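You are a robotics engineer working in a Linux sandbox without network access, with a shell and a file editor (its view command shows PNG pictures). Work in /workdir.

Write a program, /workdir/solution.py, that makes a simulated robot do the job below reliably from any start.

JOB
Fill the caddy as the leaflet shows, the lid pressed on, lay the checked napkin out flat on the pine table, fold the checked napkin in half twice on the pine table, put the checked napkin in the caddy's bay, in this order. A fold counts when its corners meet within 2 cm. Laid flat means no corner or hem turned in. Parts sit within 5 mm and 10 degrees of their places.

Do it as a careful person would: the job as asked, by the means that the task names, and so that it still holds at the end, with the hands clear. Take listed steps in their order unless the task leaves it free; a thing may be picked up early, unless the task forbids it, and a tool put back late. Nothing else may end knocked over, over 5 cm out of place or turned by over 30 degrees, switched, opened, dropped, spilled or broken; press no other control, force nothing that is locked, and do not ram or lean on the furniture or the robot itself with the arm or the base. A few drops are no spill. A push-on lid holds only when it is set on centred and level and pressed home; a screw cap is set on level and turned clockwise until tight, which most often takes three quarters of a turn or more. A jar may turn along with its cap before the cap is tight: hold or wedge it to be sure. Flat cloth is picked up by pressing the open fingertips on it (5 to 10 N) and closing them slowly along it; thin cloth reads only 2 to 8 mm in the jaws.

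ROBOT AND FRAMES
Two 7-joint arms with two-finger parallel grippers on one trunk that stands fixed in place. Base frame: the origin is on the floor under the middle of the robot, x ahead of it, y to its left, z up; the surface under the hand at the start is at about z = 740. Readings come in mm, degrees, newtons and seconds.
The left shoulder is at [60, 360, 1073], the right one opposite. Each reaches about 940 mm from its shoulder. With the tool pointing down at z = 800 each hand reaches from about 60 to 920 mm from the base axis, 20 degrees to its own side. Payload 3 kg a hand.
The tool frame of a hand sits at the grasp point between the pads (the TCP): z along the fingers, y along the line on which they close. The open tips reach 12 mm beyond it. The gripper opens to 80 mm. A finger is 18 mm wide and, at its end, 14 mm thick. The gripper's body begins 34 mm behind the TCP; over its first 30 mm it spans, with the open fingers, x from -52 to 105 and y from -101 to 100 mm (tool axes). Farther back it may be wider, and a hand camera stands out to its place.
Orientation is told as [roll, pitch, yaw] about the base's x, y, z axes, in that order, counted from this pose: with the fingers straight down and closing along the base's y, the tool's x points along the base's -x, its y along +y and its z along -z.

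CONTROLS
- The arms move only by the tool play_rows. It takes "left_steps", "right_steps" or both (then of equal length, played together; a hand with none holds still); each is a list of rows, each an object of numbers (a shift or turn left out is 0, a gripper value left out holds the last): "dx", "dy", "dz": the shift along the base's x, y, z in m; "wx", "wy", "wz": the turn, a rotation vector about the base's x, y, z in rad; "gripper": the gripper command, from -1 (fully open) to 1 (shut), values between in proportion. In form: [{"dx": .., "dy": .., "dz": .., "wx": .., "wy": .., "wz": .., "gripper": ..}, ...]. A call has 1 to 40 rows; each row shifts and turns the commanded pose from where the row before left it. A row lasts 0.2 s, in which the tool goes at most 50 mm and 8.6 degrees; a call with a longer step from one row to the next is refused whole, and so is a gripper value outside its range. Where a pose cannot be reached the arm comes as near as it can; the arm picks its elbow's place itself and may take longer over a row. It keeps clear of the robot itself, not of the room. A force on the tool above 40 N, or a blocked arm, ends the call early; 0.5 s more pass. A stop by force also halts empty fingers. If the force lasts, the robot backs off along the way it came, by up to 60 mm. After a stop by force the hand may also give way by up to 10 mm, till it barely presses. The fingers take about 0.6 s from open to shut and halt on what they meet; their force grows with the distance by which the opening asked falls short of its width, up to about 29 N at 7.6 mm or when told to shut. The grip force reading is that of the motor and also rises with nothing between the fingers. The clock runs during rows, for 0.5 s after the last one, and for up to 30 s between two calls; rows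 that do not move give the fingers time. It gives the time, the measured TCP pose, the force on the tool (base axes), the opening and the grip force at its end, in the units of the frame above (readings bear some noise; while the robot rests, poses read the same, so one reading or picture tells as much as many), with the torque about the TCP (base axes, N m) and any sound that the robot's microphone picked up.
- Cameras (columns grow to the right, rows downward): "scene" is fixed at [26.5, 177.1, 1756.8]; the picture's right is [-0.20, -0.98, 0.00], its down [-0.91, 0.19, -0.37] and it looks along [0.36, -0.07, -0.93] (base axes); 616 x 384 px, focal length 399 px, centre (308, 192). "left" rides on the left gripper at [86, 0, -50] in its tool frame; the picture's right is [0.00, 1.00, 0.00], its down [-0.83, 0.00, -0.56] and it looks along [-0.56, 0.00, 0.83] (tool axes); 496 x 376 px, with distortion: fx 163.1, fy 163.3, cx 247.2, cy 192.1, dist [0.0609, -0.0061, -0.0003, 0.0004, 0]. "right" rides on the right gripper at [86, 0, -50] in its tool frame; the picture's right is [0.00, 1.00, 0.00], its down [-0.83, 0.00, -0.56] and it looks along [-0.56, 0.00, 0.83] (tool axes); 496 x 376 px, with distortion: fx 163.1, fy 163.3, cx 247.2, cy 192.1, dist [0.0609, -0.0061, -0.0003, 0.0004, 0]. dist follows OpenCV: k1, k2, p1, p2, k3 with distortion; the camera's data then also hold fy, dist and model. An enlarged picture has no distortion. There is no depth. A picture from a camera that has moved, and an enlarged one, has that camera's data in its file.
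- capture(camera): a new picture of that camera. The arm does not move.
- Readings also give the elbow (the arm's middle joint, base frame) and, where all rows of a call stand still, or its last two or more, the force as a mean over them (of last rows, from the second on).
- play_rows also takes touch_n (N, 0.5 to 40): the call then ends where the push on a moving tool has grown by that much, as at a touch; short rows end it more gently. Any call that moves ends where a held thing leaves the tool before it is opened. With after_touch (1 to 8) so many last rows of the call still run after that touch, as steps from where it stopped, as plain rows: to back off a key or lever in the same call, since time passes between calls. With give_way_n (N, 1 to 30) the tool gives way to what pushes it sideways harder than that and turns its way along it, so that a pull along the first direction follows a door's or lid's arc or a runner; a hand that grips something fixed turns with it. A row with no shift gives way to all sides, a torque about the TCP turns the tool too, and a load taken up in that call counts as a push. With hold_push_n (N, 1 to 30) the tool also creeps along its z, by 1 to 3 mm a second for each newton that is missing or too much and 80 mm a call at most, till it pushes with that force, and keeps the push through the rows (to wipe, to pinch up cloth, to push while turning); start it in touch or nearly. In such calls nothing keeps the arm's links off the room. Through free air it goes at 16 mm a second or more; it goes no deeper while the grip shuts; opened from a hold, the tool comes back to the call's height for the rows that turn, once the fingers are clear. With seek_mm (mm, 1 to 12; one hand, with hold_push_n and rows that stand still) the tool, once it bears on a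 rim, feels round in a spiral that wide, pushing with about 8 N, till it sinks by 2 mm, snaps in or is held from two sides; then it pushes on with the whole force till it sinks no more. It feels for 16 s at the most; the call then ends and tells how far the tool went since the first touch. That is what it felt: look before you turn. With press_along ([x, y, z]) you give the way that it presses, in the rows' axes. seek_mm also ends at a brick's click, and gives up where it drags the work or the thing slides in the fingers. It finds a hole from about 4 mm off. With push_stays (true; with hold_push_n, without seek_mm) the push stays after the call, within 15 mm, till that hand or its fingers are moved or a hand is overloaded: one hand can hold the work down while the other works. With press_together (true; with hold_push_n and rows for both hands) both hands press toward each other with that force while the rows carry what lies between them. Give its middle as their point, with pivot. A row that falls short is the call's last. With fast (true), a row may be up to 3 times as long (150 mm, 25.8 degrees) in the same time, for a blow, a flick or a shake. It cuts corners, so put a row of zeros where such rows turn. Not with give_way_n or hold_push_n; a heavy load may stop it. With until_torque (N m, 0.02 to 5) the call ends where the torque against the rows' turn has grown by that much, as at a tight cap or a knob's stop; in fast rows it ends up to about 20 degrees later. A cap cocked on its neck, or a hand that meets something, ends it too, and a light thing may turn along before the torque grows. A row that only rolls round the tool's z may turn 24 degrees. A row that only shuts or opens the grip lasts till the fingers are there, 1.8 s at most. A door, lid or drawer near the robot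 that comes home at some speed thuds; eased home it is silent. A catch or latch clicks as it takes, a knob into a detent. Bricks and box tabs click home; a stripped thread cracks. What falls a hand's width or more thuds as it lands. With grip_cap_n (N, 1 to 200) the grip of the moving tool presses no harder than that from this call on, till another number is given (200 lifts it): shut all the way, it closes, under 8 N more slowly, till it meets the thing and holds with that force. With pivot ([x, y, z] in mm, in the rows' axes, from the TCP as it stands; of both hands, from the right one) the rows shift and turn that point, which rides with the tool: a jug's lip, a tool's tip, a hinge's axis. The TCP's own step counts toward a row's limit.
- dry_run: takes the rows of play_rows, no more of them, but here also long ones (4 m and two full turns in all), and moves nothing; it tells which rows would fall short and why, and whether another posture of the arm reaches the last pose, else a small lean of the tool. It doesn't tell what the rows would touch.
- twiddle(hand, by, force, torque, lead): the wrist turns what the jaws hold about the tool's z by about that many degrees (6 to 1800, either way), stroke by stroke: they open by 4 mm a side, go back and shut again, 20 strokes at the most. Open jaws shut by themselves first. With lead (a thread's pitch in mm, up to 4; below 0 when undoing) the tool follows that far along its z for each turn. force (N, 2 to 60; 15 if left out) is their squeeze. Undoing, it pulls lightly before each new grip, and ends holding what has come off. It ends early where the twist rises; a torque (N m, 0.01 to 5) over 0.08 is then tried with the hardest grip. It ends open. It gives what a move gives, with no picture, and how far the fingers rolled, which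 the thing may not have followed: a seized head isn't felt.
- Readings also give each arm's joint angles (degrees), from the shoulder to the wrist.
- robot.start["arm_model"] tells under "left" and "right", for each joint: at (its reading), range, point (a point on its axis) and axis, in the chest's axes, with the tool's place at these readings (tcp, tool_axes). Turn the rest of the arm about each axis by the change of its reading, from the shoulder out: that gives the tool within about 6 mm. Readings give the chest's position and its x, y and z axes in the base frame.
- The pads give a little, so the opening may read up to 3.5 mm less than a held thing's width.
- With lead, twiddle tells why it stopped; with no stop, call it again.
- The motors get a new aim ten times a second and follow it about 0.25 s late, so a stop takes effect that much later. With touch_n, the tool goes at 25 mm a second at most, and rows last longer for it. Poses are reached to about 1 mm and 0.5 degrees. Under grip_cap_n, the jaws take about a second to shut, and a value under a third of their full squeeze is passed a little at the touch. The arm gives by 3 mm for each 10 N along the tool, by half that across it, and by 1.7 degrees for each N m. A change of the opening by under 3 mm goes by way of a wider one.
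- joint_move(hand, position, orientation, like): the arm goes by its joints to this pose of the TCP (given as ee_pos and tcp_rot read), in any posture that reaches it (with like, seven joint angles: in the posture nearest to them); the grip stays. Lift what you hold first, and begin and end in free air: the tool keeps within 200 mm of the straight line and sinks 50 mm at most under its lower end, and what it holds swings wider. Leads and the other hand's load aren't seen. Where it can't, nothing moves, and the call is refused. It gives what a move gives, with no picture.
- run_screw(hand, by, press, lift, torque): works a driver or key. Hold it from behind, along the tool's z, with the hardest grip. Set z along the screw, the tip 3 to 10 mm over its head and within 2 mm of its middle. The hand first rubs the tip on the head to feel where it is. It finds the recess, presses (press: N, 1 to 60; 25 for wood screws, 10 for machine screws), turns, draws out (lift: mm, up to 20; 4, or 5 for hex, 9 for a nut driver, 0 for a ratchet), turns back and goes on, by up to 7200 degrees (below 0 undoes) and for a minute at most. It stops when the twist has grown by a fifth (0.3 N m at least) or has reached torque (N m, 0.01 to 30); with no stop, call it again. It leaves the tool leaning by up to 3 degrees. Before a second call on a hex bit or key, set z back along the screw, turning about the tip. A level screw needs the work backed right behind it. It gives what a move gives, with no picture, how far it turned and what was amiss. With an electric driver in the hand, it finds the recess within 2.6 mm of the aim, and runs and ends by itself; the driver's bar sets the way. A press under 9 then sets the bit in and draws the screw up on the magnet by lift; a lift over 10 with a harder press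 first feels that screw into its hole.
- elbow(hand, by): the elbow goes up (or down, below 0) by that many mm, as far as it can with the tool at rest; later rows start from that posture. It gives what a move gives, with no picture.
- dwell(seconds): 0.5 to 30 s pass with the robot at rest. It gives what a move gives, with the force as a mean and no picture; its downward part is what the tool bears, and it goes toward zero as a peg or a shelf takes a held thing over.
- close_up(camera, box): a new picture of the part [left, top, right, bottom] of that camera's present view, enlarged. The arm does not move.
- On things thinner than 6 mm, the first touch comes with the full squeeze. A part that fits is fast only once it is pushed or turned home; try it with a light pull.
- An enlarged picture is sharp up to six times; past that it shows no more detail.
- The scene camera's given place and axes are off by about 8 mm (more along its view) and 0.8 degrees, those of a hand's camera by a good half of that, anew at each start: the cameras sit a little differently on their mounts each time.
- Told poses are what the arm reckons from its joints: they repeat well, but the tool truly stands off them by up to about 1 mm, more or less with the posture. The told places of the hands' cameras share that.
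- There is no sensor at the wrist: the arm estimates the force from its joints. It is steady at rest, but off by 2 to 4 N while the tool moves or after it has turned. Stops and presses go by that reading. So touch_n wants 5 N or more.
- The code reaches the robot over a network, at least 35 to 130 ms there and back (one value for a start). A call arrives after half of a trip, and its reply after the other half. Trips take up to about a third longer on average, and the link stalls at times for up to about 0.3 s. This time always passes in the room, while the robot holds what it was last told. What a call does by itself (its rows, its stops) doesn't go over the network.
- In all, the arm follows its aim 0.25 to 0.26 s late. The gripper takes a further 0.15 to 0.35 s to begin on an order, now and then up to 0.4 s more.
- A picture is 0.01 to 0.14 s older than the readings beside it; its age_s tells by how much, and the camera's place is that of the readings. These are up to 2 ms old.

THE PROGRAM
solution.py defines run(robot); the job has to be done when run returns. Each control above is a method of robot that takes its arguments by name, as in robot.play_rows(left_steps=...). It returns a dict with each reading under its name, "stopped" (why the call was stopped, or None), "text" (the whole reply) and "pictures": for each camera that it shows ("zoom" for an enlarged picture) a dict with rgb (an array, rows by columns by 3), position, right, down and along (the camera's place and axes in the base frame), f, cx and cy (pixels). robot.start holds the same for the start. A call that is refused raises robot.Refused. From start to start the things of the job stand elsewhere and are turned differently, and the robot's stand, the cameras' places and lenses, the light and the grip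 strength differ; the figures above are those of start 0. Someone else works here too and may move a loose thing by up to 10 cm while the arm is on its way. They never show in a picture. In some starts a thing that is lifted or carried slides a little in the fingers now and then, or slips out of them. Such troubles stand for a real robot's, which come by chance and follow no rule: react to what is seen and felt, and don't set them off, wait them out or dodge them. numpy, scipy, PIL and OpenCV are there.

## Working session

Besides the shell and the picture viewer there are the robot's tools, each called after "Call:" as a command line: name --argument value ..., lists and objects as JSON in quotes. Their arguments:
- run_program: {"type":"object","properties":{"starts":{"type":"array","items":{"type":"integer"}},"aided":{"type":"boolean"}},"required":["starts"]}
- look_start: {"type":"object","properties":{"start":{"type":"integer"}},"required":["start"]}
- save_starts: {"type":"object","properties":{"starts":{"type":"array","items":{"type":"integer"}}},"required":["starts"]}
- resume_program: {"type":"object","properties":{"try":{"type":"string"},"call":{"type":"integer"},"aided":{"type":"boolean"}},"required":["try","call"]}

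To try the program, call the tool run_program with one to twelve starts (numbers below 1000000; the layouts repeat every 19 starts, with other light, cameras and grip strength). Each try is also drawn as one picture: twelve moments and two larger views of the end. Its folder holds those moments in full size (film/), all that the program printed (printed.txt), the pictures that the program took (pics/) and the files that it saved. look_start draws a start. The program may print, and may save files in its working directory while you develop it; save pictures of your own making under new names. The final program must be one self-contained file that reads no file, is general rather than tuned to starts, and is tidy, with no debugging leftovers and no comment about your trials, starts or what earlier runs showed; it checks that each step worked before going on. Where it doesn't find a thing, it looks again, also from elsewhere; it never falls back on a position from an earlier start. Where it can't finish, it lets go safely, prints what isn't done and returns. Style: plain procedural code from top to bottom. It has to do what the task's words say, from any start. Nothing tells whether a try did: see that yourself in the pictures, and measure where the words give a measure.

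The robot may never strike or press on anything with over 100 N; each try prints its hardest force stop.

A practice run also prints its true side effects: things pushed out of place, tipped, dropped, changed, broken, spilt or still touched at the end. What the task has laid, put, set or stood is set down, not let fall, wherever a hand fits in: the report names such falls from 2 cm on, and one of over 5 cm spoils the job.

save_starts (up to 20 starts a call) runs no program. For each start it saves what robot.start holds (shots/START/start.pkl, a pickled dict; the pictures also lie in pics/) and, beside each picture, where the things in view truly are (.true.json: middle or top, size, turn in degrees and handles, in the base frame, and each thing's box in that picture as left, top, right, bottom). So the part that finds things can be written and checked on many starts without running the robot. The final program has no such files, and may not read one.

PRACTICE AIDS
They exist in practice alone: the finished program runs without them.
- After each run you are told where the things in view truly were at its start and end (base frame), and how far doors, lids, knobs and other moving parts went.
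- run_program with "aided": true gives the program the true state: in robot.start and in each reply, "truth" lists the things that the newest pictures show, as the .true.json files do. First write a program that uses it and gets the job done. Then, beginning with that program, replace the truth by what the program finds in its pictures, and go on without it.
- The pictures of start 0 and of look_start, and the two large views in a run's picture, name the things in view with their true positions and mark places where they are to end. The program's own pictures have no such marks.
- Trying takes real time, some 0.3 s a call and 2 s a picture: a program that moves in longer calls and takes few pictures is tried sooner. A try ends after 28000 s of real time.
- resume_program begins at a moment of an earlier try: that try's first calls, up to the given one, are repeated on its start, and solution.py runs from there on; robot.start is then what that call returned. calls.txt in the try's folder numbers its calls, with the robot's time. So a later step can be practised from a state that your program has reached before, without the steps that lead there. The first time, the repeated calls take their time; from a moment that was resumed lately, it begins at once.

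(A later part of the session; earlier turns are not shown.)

```bash
cd /workdir && cat f/60_fill.py
```

```text
# ---------------------------------------------------------------- filling the caddy

PARTS = (*SHAKERS, 'pot', 'lid')
WELL_FLOOR = TABLE + 6
LID_OVERLAP = 8.0
GRIP_HEIGHT = dict.fromkeys(SHAKERS, 50.0) | {'pot': 37.0, 'lid': 27.0}
GRIP_WIDTH = dict.fromkeys(SHAKERS, 32.0) | {'pot': 42.0, 'lid': 15.0}


def wells_middle():
    return at_height(from_frame([WELLS['pot'][0], 0.0], state['caddy']), WELL_TOP)


def free_wells():
    return tuple(name for name in WELLS if name not in state['placed'])


def seat(name):
    """Where the part's base belongs."""
    if name == 'lid':
        return seat('pot') + (HEIGHT['pot'] - LID_OVERLAP) * UP
    return at_height(from_frame(WELLS[name][:2], state['caddy']), WELL_FLOOR)


def known_parts():
    return state['loose'] | {name: (seat(name), UP) for name in state['placed']}


def find_caddy(hand):
    """Look for the caddy from above, from one place after another."""
    for eye in ((460, -110, 1100), (460, 130, 1100), (460, -330, 1100), (640, -110, 1110)):
        turned = tool(0 if hand == 'right' else -40, 20 if eye[0] < 600 else 0)
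        go(way_to(hand, eye - turned @ CAMERA_ON_TOOL, turned))
        caddy, match = spot_caddy(wide_view(hand), free_wells())
        log('spot caddy', caddy, match)  #D
        if match > 0.38:
            state['caddy'] = caddy
            return
    raise GiveUp('the caddy was not found')


def calibrate(hand):
    """See the wells from three sides, and fit both the caddy's place and how the camera sits on its mount."""
    make_room_for(hand)
    sides = {'right': ((-55, 330, 22), (10, 170, 12), (95, 220, 25)), 'left': ((-45, 330, 32), (5, 220, 35), (55, 260, 40))}
    for attempt in range(3):
        if attempt or 'caddy' not in state:
            find_caddy(hand)
        middle, views = wells_middle(), []
        for swing, distance, slant in sides[hand]:
            go(way_to(hand, *viewpoint(hand, middle, bearing(hand, middle) + swing, distance, slant), 80))
            views.append(close_view(hand, middle, 125))
        guesses = [spot_caddy(view, free_wells(), state['caddy'])[0] for view in views]
        caddy, share = fit_caddy(views, guesses, free_wells(), calibrate=True)
        log('calibrated', hand, caddy, share, state['mount'][hand])  #D
        keep('cal', views=views)  #D
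        if share > 0.4:
            state['caddy'], state['wood'][hand] = caddy, wood_colour(views, caddy)
            return
        state['mount'][hand] = np.zeros(6)
    raise GiveUp(f'the {hand} camera could not be set right on the caddy')


def confirm_caddy(hand, guess):
    """Refine the caddy's place from where the hand is; tells whether it is about there."""
    view = close_view(hand, at_height(from_frame([WELLS['pot'][0], 0.0], guess), WELL_TOP), 130)
    caddy, share = fit_caddy([view], [guess], free_wells())
    log('confirm', caddy - state['caddy'], share)  #D
    keep('re', views=[view])  #D
    if share > 0.3:
        state['caddy'] = caddy
    return share > 0.3


def refind_caddy(hand):
    """Look at the caddy from above, and find it anew if it has been moved."""
    for swing in (0, 40, -40):
        middle = (at_height(state['caddy'], WELL_TOP) + wells_middle()) / 2
        go(way_to(hand, *viewpoint(hand, middle, bearing(hand, middle) + swing, 330, 22), clear=TABLE + 160))
        if confirm_caddy(hand, state['caddy']) or confirm_caddy(hand, spot_caddy(wide_view(hand), free_wells(), state['caddy'])[0]):
            return
    raise GiveUp('the caddy was not found again')


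def survey(thorough, shun):
    """Find the parts that are not yet in the caddy, from a row of places, or two rows if thorough."""
    hand, views = 'right', []
    make_room_for(hand)
    if thorough:
        refind_caddy(hand)
    middle = state['caddy'][:2]
    for reach_out, pitch in ((60, 5), (-160, 15))[not thorough:]:
        for side in sorted((-190, 0, 190), key=lambda side: side * (middle[1] - position(hand)[1])):
            eye = np.array([max(middle[0] + reach_out, 340), middle[1] + side, 1080])
            go(way_to(hand, eye - tool(0, pitch) @ CAMERA_ON_TOOL, tool(0, pitch), 80))
            views += [as_view(call('close_up', camera=hand, box=box)['pictures']['zoom'], hand)
                      for box in ([0, 20, 290, 240], [206, 20, 496, 240])]
    keep('survey', views=views)  #D
    state['survey'] = views
    state['loose'] = spot_parts(views, [name for name in PARTS if name not in state['placed']], middle,
                                [seat(name) for name in state['placed']] + shun)
    for name, pose in state['loose'].items(): log('survey', name, *pose)  #D


def is_part(views, name, base, axis, least, sunk=0.0):
    """Whether the views show this part at this pose, rather than nothing or another shaker."""
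    scores = {other: part_scores(views, other, base[None], axis[None], 2.0, sunk)[0]
              for other in (SHAKERS if name in SHAKERS else [name])}
    log('   is', name, np.array(list(scores.values())))  #D
    return scores[name] > max(least, max(scores.values()) - 0.1) and base[2] > TABLE - 5


def inspect(hand, name, base, axis):
    """Look at a part closely from two sides; gives the views and the part's pose."""
    middle, views = middle_of(name, base, axis), []
    facing, now = bearing(hand, middle), heading(orientation(hand)[:, 1]) - 90
    for swing in sorted((-40, 40), key=lambda swing: abs(wrap(facing + swing - now))):
        go(way_to(hand, *viewpoint(hand, middle, facing + swing, 215, 33), 80))
        views.append(close_view(hand, middle, 62))
    fits = part_candidates(views, name, floor_grid(middle[:2] - 48, middle[:2] + 49, 4.0))
    base, axis, _ = max(fits + [fit_part(views, name, base, axis, 5.0, 1.5)],
                        key=lambda fit: fit[2] - 0.003 * np.linalg.norm(middle_of(name, *fit[:2]) - middle))
    base, axis, _ = fit_part(views, name, base, axis, 2.5, 0.6)
    log('inspect', name, base, axis, _)  #D
    keep('insp', views=views, name=name, base=base, axis=axis)  #D
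    return views, base, axis


def hand_points(gap):
    """Points on the fingers, and points under the gripper's body, in the tool's axes."""
    fingers = [(x, side * (gap / 2 + out * (14 + (12 - z) / 4)), z)
               for x in (-9, 0, 9) for side in (-1, 1) for out in (0, 0.5, 1) for z in (12, 0, -12, -24)]
    body = [(x, y, z) for x in np.linspace(-52, 105, 12) for y in np.linspace(-101, 101, 15) for z in (-34, -64)]
    return np.array(fingers), np.array(body)


def clearance(points, ignore=()):
    """The least distance from these points to the table, the caddy and the parts."""
    local = to_frame(points, state['caddy'])
    wall = np.abs((np.abs(local - BAY) - 107.5).max(1)) - 3.5
    block = np.maximum((np.abs(local) - CADDY_HALF).max(1), local[:, 0] + 75)
    gaps = [points[:, 2] - TABLE, np.maximum(wall, points[:, 2] - TABLE - 30), np.maximum(block, points[:, 2] - WELL_TOP)]
    for name, (base, axis) in known_parts().items():
        if name not in ignore:
            rise = (points - base) @ axis
            away = np.linalg.norm(points - base - rise[:, None] * axis, axis=1)
            gaps.append(np.maximum(away - CYLINDER[name][0], np.abs(rise - HEIGHT[name] / 2) - HEIGHT[name] / 2))
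    return np.min(gaps)


def cloth_under(points):
    """The share of these places that the survey shows covered by the napkin's red checks."""
    layers = [(view, *sample(view, project(view, at_height(points, TABLE + 20)[None]))) for view in state['survey']]
    return min((likeness(colour, view['hand'])['red'].mean() for view, colour, inside in layers if inside.all()), default=0.0)


def grip_point(name, base, axis, turned):
    """Where the tool takes the part; one that lies is taken a little above its axis."""
    return base + GRIP_HEIGHT[name] * axis - turned[:, 2] * (4 if axis[2] < 0.6 else 0)


def holds_for(hand, name, base, axis, lean=None):
    """Clear ways to hold the part at this pose, the easiest first: (cost, place, orientation).

    The lean is the angle between the tool and the part's axis, about the line on which the fingers close;
    it is given for a part that is already held."""
    leans = [lean] if lean is not None else (75, 70, 80) if axis[2] < 0.6 else (0, 10, -10, 20, -20)
    along_axis = Rotation.align_vectors([axis], [UP])[0].as_matrix()
    fingers, body = hand_points(GRIP_WIDTH[name] + (22 if lean is None else 10))
    holds = []
    for angle in leans:
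        for yaw in range(0, 360, 5 if axis[2] < 0.6 else 10):
            turned = along_axis @ tool(yaw, angle)
            place = grip_point(name, base, axis, turned)
            spots = place + np.concatenate([fingers, body]) @ turned.T
            room = clearance(spots, {name})
            if room > 1 and turned[2, 2] < -0.15:
                ease = abs(wrap(heading(turned[:, 1]) - 90 - bearing(hand, place)))
                holds.append((2 * reach_strain(hand, place, turned) + 1.5 * abs(angle - leans[0]) + 0.1 * ease
                              + 4 * max(0, 12 - room) + 60 * cloth_under(spots[:len(fingers)]), place, turned))
    return sorted((hold for hold in holds if hold[0] < 200), key=lambda hold: hold[0])


def reachable_hold(hand, holds):
    for cost, place, turned in holds[:40]:
        if in_reach(way_to(hand, place + 70 * UP, turned) + [{hand: (place - 4 * UP,)}]):
            log('   hold', hand, cost, turned[:, 2])  #D
            return turned
    return None


def hands_for(name):
    """The hands that have a clear hold on the part: the right one first, unless the left has it clearly easier."""
    holds = {hand: holds_for(hand, name, *state['loose'][name]) for hand in HANDS}
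    return sorted((hand for hand in HANDS if holds[hand]), key=lambda hand: holds[hand][0][0] + 20 * (hand == 'left'))


def grips(hand, name):
    return abs(opening(hand) - GRIP_WIDTH[name] + 0.5) < 4


def pick_part(hand, name):
    """Take the part from where it was seen; tells whether the hand holds it."""
    make_room_for(hand)
    views, base, axis = inspect(hand, name, *state['loose'].pop(name))
    turned = reachable_hold(hand, holds_for(hand, name, base, axis)) if is_part(views, name, base, axis, 0.45) else None
    if turned is None:
        return False
    gap, back = GRIP_WIDTH[name] + 22, -turned[:, 2]
    if not travel(hand, grip_point(name, base, axis, turned) + 48 * back, turned, 80):
        return False
    views.append(close_view(hand, middle_of(name, base, axis), 50))
    keep('fin', views=views, name=name, base=base, axis=axis)  #D
    log('   still', part_scores(views[-1:], name, base[None], axis[None], 2.5)[0])  #D
    if part_scores(views[-1:], name, base[None], axis[None], 2.5)[0] < 0.35:
        return False
    base, axis, _ = fit_pose(views, name, base, axis, 1.5, 0.0 if axis[2] > 0.9999 else 2.0, 0.6)
    log('final', name, base, axis, _)  #D
    state['near'] = min(state['near'], middle_of(name, base, axis)[0])
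    place = grip_point(name, base, axis, turned)
    go([{hand: (None, None, gap)}, {hand: (place + 28 * back, turned)}], step=12)
    move(hand, place, turned, touch_n=8)
    if np.linalg.norm(position(hand) - place) < 6:
        set_gap([hand], 0)
        if grips(hand, name):
            state['held'] = ((base - position(hand)) @ orientation(hand) * [1, 0, 1], unit(axis @ orientation(hand) * [1, 0, 1]))
            return True
        set_gap([hand], gap)
    move(hand, position(hand) + 60 * back, step=20)
    return False


def check_grip(hand, name):
    """See whether the held part has slid in the fingers, and if so note where it is now."""
    place, turned = position(hand), orientation(hand)
    base, axis = state['held']
    view = close_view(hand, place + turned @ middle_of(name, base, axis), 55)
    view.update(told=((view['told'][0] - place) @ turned, view['told'][1] @ turned), floor=-np.inf)
    before = part_scores([view], name, base[None], axis[None], 1.5)[0]
    base, axis, score = fit_pose([view], name, base, axis, np.array([2.0, 0.3, 5.0]), np.array([0.0, 4.0, 0.0]), 0.8)
    log('grip', name, before, score, base - state['held'][0], axis - state['held'][1])  #D
    keep('held', views=[view], name=name)  #D
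    if score > before + 0.08 and np.linalg.norm(base - state['held'][0]) > 4:
        state['held'] = (base, axis)


def carry_height(name, start, end):
    """How high the held part's base must be to pass over all that lies between two places."""
    way = np.linspace(start[:2], end[:2], 30)
    tops = [base[2] + HEIGHT[other] for other, (base, _) in known_parts().items()
            if np.linalg.norm(way - base[:2], axis=1).min() < 65]
    return max(tops + [TABLE + 30]) + 12


def carry(hand, name, target):
    """Bring the held part, upright, over the target; gives the tool's orientation there, or None."""
    lean = np.degrees(np.arctan2(state['held'][1][0], -state['held'][1][2]))
    turned = reachable_hold(hand, holds_for(hand, name, target, UP, lean)) if grips(hand, name) else None
    if turned is None:
        return None
    slant = max(abs(lean), np.degrees(np.arccos(min(1.0, -orientation(hand)[2, 2]))))
    height = carry_height(name, position(hand), target) + GRIP_HEIGHT[name] + 1.2 * max(0, slant - 15)
    arrived = (move(hand, at_height(position(hand), max(height, position(hand)[2])), step=20)
               and go(way_to(hand, at_height(target - turned @ state['held'][0], height), turned, clear=height), step=30))
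    return turned if arrived and grips(hand, name) else None


def lower_part(hand, name, target, turned, depth):
    """Lower the held part onto the target, which lies this deep in its hole; tells whether it got there."""
    place = target - turned @ state['held'][0]
    move(hand, place + (depth + 14) * UP, turned, step=20)
    move(hand, place + (depth + 13) * UP, turned)
    move(hand, place - 8 * UP, turned, touch_n=7)
    if depth and grips(hand, name) and position(hand)[2] > place[2] + 3.5 and 'snap' not in state['reading']['text']:
        call('play_rows', **{hand + '_steps': [row()] * 5}, press_along=[0, 0, -1], seek_mm=4, hold_push_n=25 if name == 'lid' else 10)
    log('lowered', name, position(hand) - place)  #D
    if grips(hand, name) and position(hand)[2] < place[2] + (6 if depth > LID_OVERLAP else 14):
        return True
    move(hand, position(hand) + 30 * UP, step=15)
    return False


def let_go(hand, name):
    set_gap([hand], GRIP_WIDTH[name] + 10)
    clear = position(hand) - 45 * orientation(hand)[:, 2]
    go([{hand: (clear,)}, {hand: (clear + 25 * UP, None, 80)}], step=20)


def seat_part(hand, name):
    """Carry the held part to its seat, set it in and let go; tells whether that was done."""
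    for _ in range(3):
        turned = carry(hand, name, seat(name))
        if turned is None:
            return False
        if not confirm_caddy(hand, state['caddy']):
            refind_caddy(hand)
            continue
        if name != 'lid':
            check_grip(hand, name)
        if lower_part(hand, name, seat(name), turned, LID_OVERLAP if name == 'lid' else WELL_TOP - WELL_FLOOR):
            let_go(hand, name)
            return True
    return False


def stand_aside(hand, name):
    """Stand the held part in the bay or beside the caddy, from where it can be taken afresh."""
    spots = [at_height(from_frame(BAY + (10, side), state['caddy']), WELL_FLOOR) for side in (0, 60, -60)]
    spots += [at_height(state['caddy'][:2] + way, TABLE) for way in ((0, -220), (200, 0))]
    for spot in spots:
        if all(np.linalg.norm((base - spot)[:2]) > 55 for base, _ in known_parts().values()):
            turned = carry(hand, name, spot)
            if turned is not None and lower_part(hand, name, spot, turned, 0):
                state['loose'][name] = (spot, UP)
                return let_go(hand, name)
    if grips(hand, name):
        raise GiveUp(f'no place was found for the {name}')


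def press_lid(hand):
    """Press on the knob with shut fingers; tells whether the lid then stands as low as when it is home."""
    home = seat('lid') + (HEIGHT['lid'] + 12) * UP
    turned = reachable_hold(hand, holds_for(hand, 'lid', seat('lid'), UP))
    if turned is None or not go([{hand: (home + 30 * UP, turned, 0)}, {hand: (home + 18 * UP,)}], step=20):
        return False
    if not move(hand, home - 6 * UP, touch_n=6) or state['reading']['stopped']:
        call('play_rows', **{hand + '_steps': [row()] * 8}, press_along=[0, 0, -1], hold_push_n=25)
    height = position(hand)[2] - home[2]
    log('lid height', height)  #D
    go([{hand: (home + 40 * UP,)}, {hand: (home + 70 * UP, None, 80)}], step=20)
    return abs(height) < 3.5


def sits_right(hand, name):
    """Whether the part is seen upright in its well, from where the hand is or else from two sides."""
    sunk = WELL_TOP - WELL_FLOOR
    return (is_part([close_view(hand, seat(name) + 0.7 * HEIGHT[name] * UP, 50)], name, seat(name), UP, 0.45, sunk)
            or is_part(inspect(hand, name, seat(name), UP)[0], name, seat(name), UP, 0.4, sunk))


def clear_round(name):
    """Move the nearest other loose part out of the gripper's way."""
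    others = [other for other in state['loose'] if other != name and hands_for(other)]
    if others:
        other = min(others, key=lambda other: np.linalg.norm(state['loose'][other][0] - grip_point(name, *state['loose'][name], FINGERS_DOWN)))
        hand = hands_for(other)[0]
        if pick_part(hand, other):
            stand_aside(hand, other)


def fill_caddy():
    state['near'] = state['caddy'][0] - 190
    for name in PARTS:
        shun = []
        for attempt in range(8):
            if name not in state['loose']:
                survey(attempt > 1, shun if attempt % 2 == 0 else [])
            last_seen = middle_of(name, *state['loose'].setdefault(name, (seat(name), UP)))
            hands = hands_for(name)
            if not hands:
                clear_round(name)
                continue
            hand = hands[attempt // 3 % len(hands)]
            if not pick_part(hand, name):
                shun = [last_seen]
            elif not seat_part(hand, name):
                stand_aside(hand, name)
            elif press_lid(hand) if name == 'lid' else sits_right(hand, name):
                state['placed'].append(name)
                break
        else:
            raise GiveUp(f'the {name} is not in its place in the caddy')
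```

```bash
cd /workdir && cat f/30_cam.py f/70_cloth_vis.py
```

```text
# ---------------------------------------------------------------- pictures

def as_view(picture, hand):
    """A picture as logarithms of its colours, with the camera's told place."""
    colour = np.log(cv2.GaussianBlur(picture['rgb'].astype(np.float32), (0, 0), 0.7) + 8)
    return {'hand': hand, 'colour': colour, 'focus': picture['f'], 'centre': np.array([picture['cx'], picture['cy']]),
            'told': (np.array(picture['position'], float),
                     np.array([picture['right'], picture['down'], picture['along']], float)),
            'rgb': picture['rgb'],  #D
            }


def camera_pose(view, mount=None):
    """The camera's place and axes, corrected by how it sits on its mount (a shift and a turn)."""
    mount = state['mount'][view['hand']] if mount is None else mount
    place, axes = view['told']
    return place + mount[:3] @ axes, Rotation.from_rotvec(mount[3:], degrees=True).as_matrix() @ axes


def project(view, points):
    place, axes = camera_pose(view)
    local = (np.asarray(points, float) - place) @ axes.T
    return view['centre'] + view['focus'] * local[..., :2] / np.maximum(local[..., 2:], 1.0)


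def rays(view, pixels, mount=None):
    place, axes = camera_pose(view, mount)
    return place, at_height((pixels - view['centre']) / view['focus'], 1.0) @ axes


def on_plane(view, pixels, z, mount=None):
    place, way = rays(view, pixels, mount)
    return place + way * ((z - place[2]) / way[..., 2])[..., None]


def sample(view, pixels, image=None):
    """The picture's values at these pixels, and which of the pixels lie inside it."""
    image = view['colour'] if image is None else image
    grid = (pixels - 0.5).astype(np.float32).reshape(pixels.shape[0], -1, 2)
    values = cv2.remap(image, grid, None, cv2.INTER_LINEAR, borderMode=cv2.BORDER_REPLICATE)
    inside = (pixels > 1).all(-1) & (pixels[..., 0] < image.shape[1] - 1) & (pixels[..., 1] < image.shape[0] - 1)
    return values.reshape(pixels.shape[:-1] + image.shape[2:]), inside


def floor_grid(low, high, cell):
    """Points of a map whose rows run along x and whose columns run along y."""
    return np.stack(np.meshgrid(np.arange(low[0], high[0], cell), np.arange(low[1], high[1], cell), indexing='ij'), -1)


def tints(colour):
    """How much redder than green, and how much greener than blue."""
    return colour[..., 0] - colour[..., 1], colour[..., 1] - colour[..., 2]


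def ramp(value, low, high):
    """0 at low, 1 at high, and in proportion between them."""
    return np.clip((value - low) / (high - low), 0, 1)


def likeness(colour, hand):
    """How grey, red, yellow and butter-pale a colour is, each from 0 to 1, judged against the table's wood."""
    glare = ramp(colour[..., :2].min(-1), 5.49, 5.54) * ramp(colour[..., 1] - state['wood'][hand][1], 0.08, 0.16)
    colour = colour - state['wood'][hand]
    red, yellow = tints(colour)
    like = {'grey': ramp(yellow, -0.12, -0.2) * ramp(red, 0.1, 0.0), 'red': ramp(red, 0.25, 0.5),
            'yellow': ramp(yellow - 1.3 * red, 0.1, 0.2) * ramp(yellow, -0.3, -0.2)}
    washed_out = ramp(red, -0.05, -0.12) * ramp(colour[..., 1], -0.15, 0.05)
    return like | {'pale': np.maximum(like['yellow'], washed_out) * ramp(yellow, 0.5, 0.3), 'glare': glare}


def find_edges(view, points, normals, reach, weights=(1.0, 0.0, 0.0)):
    """Pixels of the clearest colour step within reach of each point, along its normal, and the steps' heights."""
    offsets = np.arange(-reach - 1.5, reach + 1.6, 0.25)
    pixels = project(view, points[:, None] + normals[:, None] * offsets[:, None])
    colour, inside = sample(view, pixels)
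    channels = np.stack([np.exp(colour).mean(-1) / np.exp(colour).mean((1, 2))[:, None], *tints(colour)], -1)
    step = np.linalg.norm((channels[:, 8:] - channels[:, :-8]) * weights, axis=-1)
    best = np.argmax(step * (1 - 0.5 * (offsets[4:-4] / (reach + 1)) ** 2), 1)
    index = np.arange(len(points))
    sound = inside.all(1) & (best > 0) & (best < step.shape[1] - 1)
    return pixels[index, best + 4], step[index, best] * sound


def wide_view(hand):
    """All that the hand's camera sees clear of the fingers."""
    return as_view(call('close_up', camera=hand, box=[80, 0, 416, 240])['pictures']['zoom'], hand)


def close_view(hand, point, radius):
    """An enlarged picture of a ball round the point."""
    focus, centre = state['lens'][hand]
    turned = orientation(hand)
    right, down, along = (turned @ np.array([[0, 1, 0], [-0.83, 0, -0.56], [-0.56, 0, 0.83]]).T).T
    way = point - position(hand) - turned @ CAMERA_ON_TOOL
    depth = max(way @ along, 30.0)
    size = np.array([248.0, 188.0])
    half = size * np.clip(1.15 * focus * radius * np.linalg.norm(way) / depth ** 2 / 188, 0.17, 0.72)
    middle = np.clip(centre + focus * np.array([way @ right, way @ down]) / depth,
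                     half, 2 * size - half)
    box = [int(value) for value in (*(middle - half), *(middle + half))]
    return as_view(call('close_up', camera=hand, box=box)['pictures']['zoom'], hand)


def viewpoint(hand, point, yaw, distance, slant):
    """A pose, in reach if there is one, from which the camera sees the point slanting so far from straight down."""
    poses = []
    for swing in (0, 15, -15, 30, -30):
        eye = point + distance * (np.cos(np.radians(slant)) * UP - np.sin(np.radians(slant)) * at_height(toward(yaw + swing), 0))
        for pitch in np.array([0, 10, -10, 20]) + 25 - slant:
            turned = tool(yaw + swing, pitch)
            place = eye - turned @ CAMERA_ON_TOOL
            poses.append((reach_strain(hand, place, turned) + 0.01 * len(poses), place, turned))
    return min(poses, key=lambda pose: pose[0])[1:]


# ---------------------------------------------------------------- finding the napkin

NAPKIN = 320.0
CHECK = NAPKIN / 14
CLOTH_TOP = TABLE + 1.5


def disc(radius):
    return cv2.getStructuringElement(cv2.MORPH_ELLIPSE, (2 * radius + 1, 2 * radius + 1))


def napkin_map(view, middle, half, raised=0.0, in_bay=False):
    """The napkin as seen from above, in cells of 1 mm, or None: its mask, its outline and how red it is."""
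    low = np.round(middle[:2]) - half
    grid = floor_grid(low, low + 2 * half, 1.0)
    pixels = project(view, at_height(grid, CLOTH_TOP + raised))
    colour, seen = sample(view, pixels)
    for z in (TABLE + 30,) if in_bay else (TABLE, TABLE + 30, TABLE + 70):
        local = to_frame(on_plane(view, pixels, z), state['caddy'])
        if in_bay:
            seen &= np.abs(local - BAY).max(-1) < 125
        else:
            seen &= (np.abs(local) - CADDY_HALF).max(-1) > 2 if z < TABLE + 50 else np.abs(local - WELLS['chili'][:2]).max(-1) > 22
    red, yellow = tints(colour)
    checks = cv2.morphologyEx((seen & (red - yellow > 0.45)).astype(np.uint8), cv2.MORPH_OPEN, disc(1))
    around = seen & (cv2.dilate(checks, disc(22)) == 0) & (cv2.dilate(checks, disc(50)) > 0)
    within = (cv2.morphologyEx(checks, cv2.MORPH_CLOSE, disc(10)) > 0) & (cv2.dilate(checks, disc(2)) == 0)
    if within.sum() < 300 or around.sum() < 300:
        return None
    pale = yellow < (np.median(yellow[around]) + np.median(yellow[within])) / 2
    mask = seen & (pale | (red - yellow > 0.3)) & (cv2.dilate(checks, disc(24)) > 0)
    mask = cv2.morphologyEx(cv2.morphologyEx(mask.astype(np.uint8), cv2.MORPH_CLOSE, disc(1)), cv2.MORPH_OPEN, disc(2))
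    outline = max(cv2.findContours(mask, cv2.RETR_EXTERNAL, cv2.CHAIN_APPROX_NONE)[0], key=cv2.contourArea)
    mask = cv2.drawContours(np.zeros_like(mask), [outline], -1, 1, -1)
    free = cv2.erode(seen.astype(np.uint8), disc(3), borderValue=0)[outline[:, 0, 1], outline[:, 0, 0]] > 0
    return {'low': low, 'mask': mask.astype(np.float32), 'outline': outline[:, 0, ::-1] + low, 'free': free, 'redness': red,
            'middle': grid[mask > 0].mean(0), 'share': cv2.contourArea(outline) / NAPKIN ** 2}


def map_values(cloth, layer, points):
    cells = (points - cloth['low'])[..., ::-1].astype(np.float32)
    return cv2.remap(cloth[layer], cells.reshape(len(cells), -1, 2), None, cv2.INTER_LINEAR).reshape(points.shape[:-1])


def corner_scores(cloth, frames):
    """How much each frame (x, y, turn of the diagonal, skew, two stretches) looks like a true corner, from 0 to 1.

    A true corner has two straight hems, and checks that begin at them. Also tells whether they begin with a red
    stripe, going along the clockwise hem and along the other."""
    ways = [frames[:, 4 + k, None] * toward(frames[:, 2] + side * (45 + frames[:, 3])).T for k, side in enumerate((-1, 1))]

    def values(layer, spots):
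        return map_values(cloth, layer, frames[:, None, :2] + spots[:, :1] * ways[0][:, None] + spots[:, 1:] * ways[1][:, None])

    squares = floor_grid((0, 0), (4, 4), 1).reshape(-1, 2)
    squares = np.repeat(squares[squares.sum(1) < 5], 4, 0)
    redness = values('redness', (squares + np.resize([[0.25, 0.25], [0.25, 0.75], [0.75, 0.25], [0.75, 0.75]], squares.shape)) * CHECK / 2)
    redness = (redness - redness.mean(1, keepdims=True)) / (redness.std(1, keepdims=True) + 0.02)
    stripes = np.array([[0, 0], [0, 1], [1, 0], [1, 1]])
    dyed = ((squares + stripes[:, None]) % 2).sum(-1)
    pattern = np.array([0.0, 0.2, 1.0])[dyed]
    pattern = (pattern - pattern.mean(1, keepdims=True)) / pattern.std(1, keepdims=True)
    match = redness @ pattern.T / len(squares)
    along = np.arange(3.0, 40.0, 3.0)
    hem = lambda off: np.concatenate([np.c_[along, 0 * along + off], np.c_[0 * along + off, along]])
    edges = (values('mask', hem(2.5)) - values('mask', hem(-2.5))).reshape(len(frames), 2, -1).mean(2)
    return np.maximum(match.max(1), 0) * np.sqrt(np.maximum(edges, 0).prod(1)), stripes[match.argmax(1)]


def fit_corner(cloth, tip, inward):
    random = np.random.default_rng(1)
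    mean, spread = np.array([*tip, inward, 0, 1, 1]), np.array([4, 4, 8, 4, 0.05, 0.05])
    for _ in range(9):
        frames = mean + spread * random.normal(size=(250, 6))
        scores, _ = corner_scores(cloth, frames)
        scores -= 0.0005 * frames[:, 3] ** 2 + 2 * ((frames[:, 4:] - 1) ** 2).sum(1)
        best = frames[np.argsort(-scores)[:20]]
        mean, spread = best.mean(0), 0.3 * spread + 0.8 * best.std(0)
    score, dyed = corner_scores(cloth, mean[None])
    return {'tip': mean[:2], 'inward': mean[2], 'score': score[0], 'dyed': dyed[0], 'frame': mean}


def outline_corners(cloth):
    """The outline's sharp bends, each fitted as a corner, the truest first."""
    points, arm = cloth['outline'].astype(float), 22
    ahead, behind = np.roll(points, -arm, 0) - points, np.roll(points, arm, 0) - points
    ahead, behind = (way / np.maximum(np.linalg.norm(way, axis=1, keepdims=True), 1) for way in (ahead, behind))
    inward = ahead + behind
    sharp = (ahead * behind).sum(1) - 2 * (map_values(cloth, 'mask', (points + 6 * inward)[:, None])[:, 0] < 0.5)
    corners = []
    while sharp.max() > -0.72 and len(corners) < 12:
        best = np.argmax(sharp)
        corners.append(fit_corner(cloth, points[best] - 2 * unit(inward[best]), heading(inward[best])))
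        sharp[np.linalg.norm(points - points[best], axis=1) < 22] = -2
    return sorted(corners, key=lambda corner: -corner['score'])


def four_sides(cloth):
    """Corners of the straight-sided figure that the outline follows: near right, near left, far left, far right."""
    points = cloth['outline'].astype(np.float32)
    centre, _, angle = cv2.minAreaRect(points)
    local = (points - centre) @ np.array([toward(wrap(angle, 90)), toward(wrap(angle, 90) + 90)]).T
    local /= np.abs(local).max(0)
    lines = []
    for axis, sign in ((1, -1), (0, -1), (1, 1), (0, 1)):
        side = points[sign * local[:, axis] > 1.15 * np.abs(local[:, 1 - axis])]
        dx, dy, x, y = cv2.fitLine(side if len(side) > 1 else points, cv2.DIST_L1, 0, 0.01, 0.01).ravel()
        lines.append([-dy, dx, dx * y - dy * x])
    lines = np.array(lines, float)
    return np.array([np.linalg.lstsq(lines[[k, k - 3], :2], lines[[k, k - 3], 2], rcond=None)[0] for k in range(4)])


def side_lengths(corners):
    """Near, left, far and right."""
    return np.linalg.norm(corners - np.roll(corners, -1, 0), axis=1)


def off_outline(cloth, points):
    """How far each of these points is from the cloth's outline."""
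    return np.linalg.norm(np.asarray(points)[:, None] - cloth['outline'], axis=-1).min(1)


def unevenness(cloth, corners):
    """How far the outline strays from the straight sides between these corners."""
    return off_outline(cloth, np.linspace(corners, np.roll(corners, -1, 0), 30).reshape(-1, 2)).max()


def weave_evenness(cloth, corners):
    """How evenly the checks run between these corners: near 1 on one smooth layer, near 0 where a flap lies on top."""
    width, length = side_lengths(corners).reshape(2, 2).mean(0)
    shares = floor_grid((14, 14), (max(length, 60) - 14, max(width, 60) - 14), 1.0) / (length, width)
    near, far = (corners[right] + shares[..., 1:] * (corners[left] - corners[right]) for right, left in ((0, 1), (3, 2)))
    redness = map_values(cloth, 'redness', near + shares[..., :1] * (far - near))
    least = 1.0
    for steps in np.indices(redness.shape):
        waves = [cv2.blur((redness - redness.mean()) * wave(2 * np.pi * steps / CHECK), (23, 23)) for wave in (np.cos, np.sin)]
        strength = np.hypot(*waves)[11:-11, 11:-11]
        least = min(least, strength.min() / (np.median(strength) + 1e-6))
    return least
```

```bash
cd /workdir && ls runs/048_start88/pics | sed -n 1,400p | grep -n "28[0-4]" ; grep -n "still right" runs/048_start88/log.txt | head; cat x10.py; cat cl.sh lg.sh
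```

```text
165: 210.3    still right 100 [3.0,8.94,10.3]
199: 276.6    still right 108 [4.18,7.0,8.61]
242: 348.5    still right 99 [7.62,10.8,17.18]
299: 444.1    still right 0 0
310: 464.1    still right 0 0
321: 484.4    still right 0 0
332: 504.8    still right 0 0
343: 525.1    still right 0 0
354: 544.9    still right 0 0
365: 565.0    still right 0 0
def experiment(robot):
    restore_state(robot, '020_start58/k11_look.pkl')
    log('FILLED', V); state['napkin'] = work_corner() + 160
    travel('right', np.array([321, 58, 860.]), tool(30), 70); move('right', np.array([321, 58, 790.])); set_gap(['right'], 0)
    go([{'right': (np.array([321, 58, 880.]),)}, {'right': (np.array([740, -200, 880.]),)}, {'right': (np.array([740, -200, 791.]),)}]); set_gap(['right'], 70); move('right', np.array([740, -200, 880.]))
    cloth = look_at_napkin(); log('FLAT')
    cloth = fold_twice(cloth)
    log(cloth and put_in_bay(cloth))
#!/bin/bash
# cl.sh run : cloth log without plain moves
sed -n '/FILLED/,$p' runs/$1/log.txt | grep -v "  dry" | awk -v all=${ALL:-0} '!/ #[0-9]+ /|| all==1 || /row [0-9]|reach/' | sed 's/ \+/ /g; s/\.0\b//g; s/{.stops so far[^}]*}//; s/\([0-9][0-9]\)\.[0-9]\+\([],]\)/\1\2/g' | cut -c1-${W:-190}
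#!/bin/bash
# lg.sh run from to : compact log
awk -v a=${2:-0} -v b=${3:-99999} '$1+0>=a && $1+0<=b' runs/$1/log.txt | grep -v "  cand\|  dry" | sed 's/ \+/ /g; s/\.0\b//g' | cut -c1-${W:-170}
```

```bash
cd /workdir && ./lg.sh 048_start88 425 450; ls runs/048_start88/ runs/048_start88/pics | head -80 | tr '\n' ' '; ls runs/048_start88/pics | tail -30 | tr '\n' ' '
```

```text
 428.7 #270 L[430.1,545,771.9][-0.1,-0.3,-39.9] F[2.6,-1,-0.1] g1.8 j-35,19,6 {'stops so far': '2, the hardest at 40 N'}
 429.7 #271 L[417.5,564,758.6][-0.3,0,-39.9] F[1.1,-0.1,-1.1] g1.8 j-36,21,4 {'stops so far': '2, the hardest at 40 N'}
 431.1 #272 L[417.8,563.8,758.7][-0.3,0.2,-39.9] F[1.2,0.8,-1.6] g23.8 j-36,21,4 {'stops so far': '2, the hardest at 40 N'}
 432.8 #273 L[417.2,563.6,849.8][-0.3,0.1,-39.8] F[2.6,2.3,-2.6] g23.8 j-41,4,11 {'stops so far': '2, the hardest at 40 N'}
 434.8 #274 L[563.4,392.9,1039][0.1,15.1,0] F[2.2,1.1,-1] g80 j-26,3,23 {'stops so far': '2, the hardest at 40 N'}
 434.8 TRUE look [[400,595,741],[500,426,741],[522,267,744],[533,426,741]] 0.39 767
 434.8 corners 551,218>104:60/00 400,594>-86:46/11 382,571>1:45/01
 434.8 pairs 24f:571,494-551,218 19n:418,508-551,218 10n:395,581-498,287
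 439.5 #280 L[568,482.7,821.2][-2.1,-0.2,-95] F[0.1,0.5,-1.1] g80 j-39,24,24 {'stops so far': '2, the hardest at 40 N'}
 444.1 #281 L[568.2,483.6,819.9][-2.2,-0.2,-94.8] F[0.4,1.2,-0.6] g80 j-39,24,23 R[546.8,233.9,820.5][1.9,0,85.2] F[0.5,0.1,1] g79.7 j37,61,21 {'stops so far': '2, the ha
 444.1 still left 97 [1,1,2]
 444.1 still right 0 0
 446.2 #284 L[568.2,483.4,819.9][-2.2,-0.2,-94.8] F[0.4,1.6,-0.7] g23.9 j-39,24,23 R[547.1,233.5,820.5][1.9,0,85.2] F[0.3,0.1,1.2] g23.8 j37,61,21 {'stops so far': '2, th
 447.2 #285 L[567.9,482.9,850.1][-2.2,-0.2,-94.8] F[2.8,2.1,-0.3] g23.9 j-40,20,26 R[547,233.5,850][1.9,-0.1,85.2] F[0.4,-0.8,0.7] g23.8 j36,59,22 {'stops so far': '2, th
runs/048_start88/: calls.txt film film.png k01_cal.pkl k02_cal.pkl k03_survey.pkl k04_insp.pkl k05_fin.pkl k06_re.pkl k07_held.pkl k08_insp.pkl k09_fin.pkl k10_re.pkl k11_held.pkl k12_insp.pkl k13_fin.pkl k14_re.pkl k15_held.pkl k16_insp.pkl k17_fin.pkl k18_re.pkl k19_held.pkl k20_insp.pkl k21_fin.pkl k22_re.pkl k23_look.pkl k24_look.pkl k25_look.pkl k26_look.pkl k27_re.pkl k28_look.pkl k29_re.pkl k30_look.pkl k31_look.pkl k32_look.pkl k33_look.pkl k34_look.pkl k35_look.pkl k36_look.pkl k37_look.pkl k38_look.pkl k39_look.pkl k40_look.pkl k41_look.pkl log.txt pics printed.txt solution.py  runs/048_start88/pics: 000_left.json 000_left.png 000_right.json 000_right.png 000_scene.json 000_scene.png 003_zoom.json 003_zoom.png 006_zoom.json 006_zoom.png 008_zoom.json 008_zoom.png 011_zoom.json 011_zoom.png 015_zoom.json 015_zoom.png 018_zoom.json 018_zoom.png 020_zoom.json 020_zoom.png 025_zoom.json 025_zoom.png 026_zoom.json 026_zoom.png 029_zoom.json 029_zoom.png 030_zoom.json 030_zoom.png 032_zoom.json 447_zoom.json 447_zoom.png 452_zoom.json 452_zoom.png 453_zoom.json 453_zoom.png 454_zoom.json 454_zoom.png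 455_zoom.json 455_zoom.png 456_zoom.json 456_zoom.png 459_zoom.json 459_zoom.png 460_zoom.json 460_zoom.png 465_zoom.json 465_zoom.png 466_zoom.json 466_zoom.png 467_zoom.json 467_zoom.png 468_zoom.json 468_zoom.png 469_zoom.json 469_zoom.png 473_zoom.json 473_zoom.png 474_zoom.json 474_zoom.png 
```

```bash
cd /workdir && python3 -c "
from PIL import Image
import glob
fs=['runs/048_start88/pics/%d_zoom.png'%k for k in (276,282,283)]
ims=[Image.open(f).convert('RGB').resize((500,375)) for f in fs]
o=Image.new('RGB',(1500,375))
for i,m in enumerate(ims): o.paste(m,(500*i,0))
o.save('v/a.png')"
```

```text
Traceback (most recent call last):
  File "<string>", line 5, in <module>
    ims=[Image.open(f).convert('RGB').resize((500,375)) for f in fs]
         ~~~~~~~~~~^^^
FileNotFoundError: [Errno 2] No such file or directory: 'runs/048_start88/pics/276_zoom.png'
```

View /workdir/v/a.png

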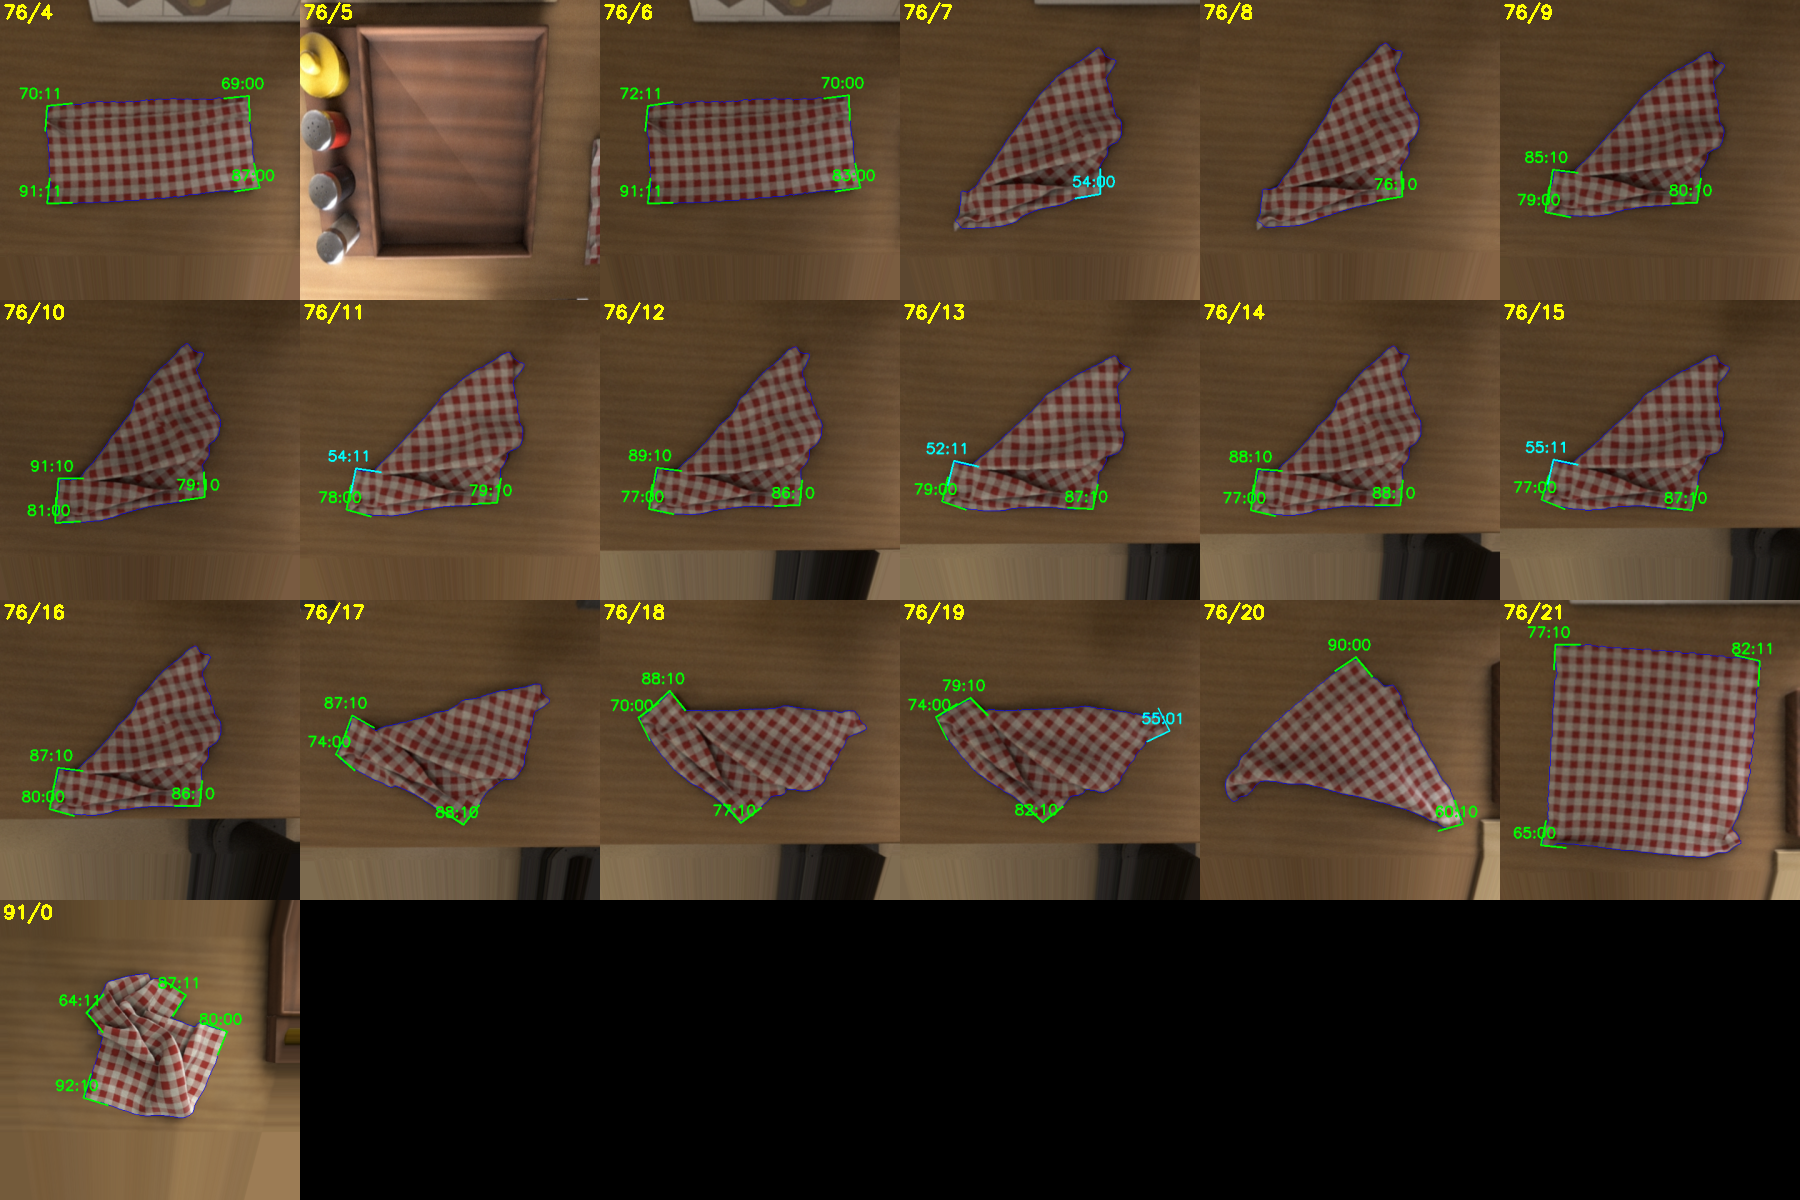

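```bash
cd /workdir && ls runs/048_start88/pics | grep "^2[78].*png" | tr '\n' ' '; python3 -c "
from PIL import Image
import glob
fs=sorted(glob.glob('runs/048_start88/pics/28[0-6]_zoom.png'))
ims=[Image.open(f).convert('RGB').resize((500,375)) for f in fs]
o=Image.new('RGB',(500*len(ims),375))
for i,m in enumerate(ims): o.paste(m,(500*i,0))
o.save('v/a.png')"
```

```text
288_zoom.png 289_zoom.png Traceback (most recent call last):
    fh = fp.fileno()
         ^^^^^^^^^
AttributeError: '_idat' object has no attribute 'fileno'

During handling of the above exception, another exception occurred:

Traceback (most recent call last):
  File "<string>", line 8, in <module>
    o.save('v/a.png')
    ~~~~~~^^^^^^^^^^^
ValueError: cannot write empty image
```

View /workdir/v/a.png

```bash
cd /workdir && grep -n "close_up" runs/048_start88/calls.txt | awk -F: '$1>270 && $1<296' | cut -c1-150; ls runs/048_start88/pics | grep "png" | tr '\n' ' ' | cut -c1200-2600
```

```text
275:275 435.0 s close_up
276:276 435.3 s close_up
277:277 435.7 s close_up
278:278 435.9 s close_up
279:279 436.1 s close_up
282:282 444.2 s close_up
283:283 444.3 s close_up
288:288 455.1 s close_up
289:289 455.4 s close_up
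290:290 455.7 s close_up
291:291 456.0 s close_up
292:292 456.2 s close_up
295:295 464.3 s close_up
33_zoom.png 336_zoom.png 337_zoom.png 342_zoom.png 343_zoom.png 344_zoom.png 345_zoom.png 346_zoom.png 350_zoom.png 351_zoom.png 356_zoom.png 357_zoom.png 358_zoom.png 359_zoom.png 360_zoom.png 363_zoom.png 364_zoom.png 370_zoom.png 371_zoom.png 372_zoom.png 373_zoom.png 374_zoom.png 377_zoom.png 378_zoom.png 384_zoom.png 385_zoom.png 386_zoom.png 387_zoom.png 388_zoom.png 391_zoom.png 392_zoom.png 397_zoom.png 398_zoom.png 399_zoom.png 400_zoom.png 401_zoom.png 405_zoom.png 406_zoom.png 411_zoom.png 412_zoom.png 413_zoom.png 414_zoom.png 415_zoom.png 418_zoom.png 419_zoom.png 425_zoom.png 426_zoom.png 427_zoom.png 428_zoom.png 429_zoom.png 432_zoom.png 433_zoom.png 438_zoom.png 439_zoom.png 440_zoom.png 441_zoom.png 442_zoom.png 446_zoom.png 447_zoom.png 452_zoom.png 453_zoom.png 454_zoom.png 455_zoom.png 456_zoom.png 459_zoom.png 460_zoom.png 465_zoom.png 466_zoom.png 467_zoom.png 468_zoom.png 469_zoom.png 473_zoom.png 474_zoom.png 
```

```bash
cd /workdir && python3 -c "
from PIL import Image
fs=['runs/048_start88/pics/%d_zoom.png'%k for k in (466,473,474)]
ims=[Image.open(f).convert('RGB').resize((500,375)) for f in fs]
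o=Image.new('RGB',(500*len(ims),375))
for i,m in enumerate(ims): o.paste(m,(500*i,0))
o.save('v/a.png')"
```

```text
(no output)
```

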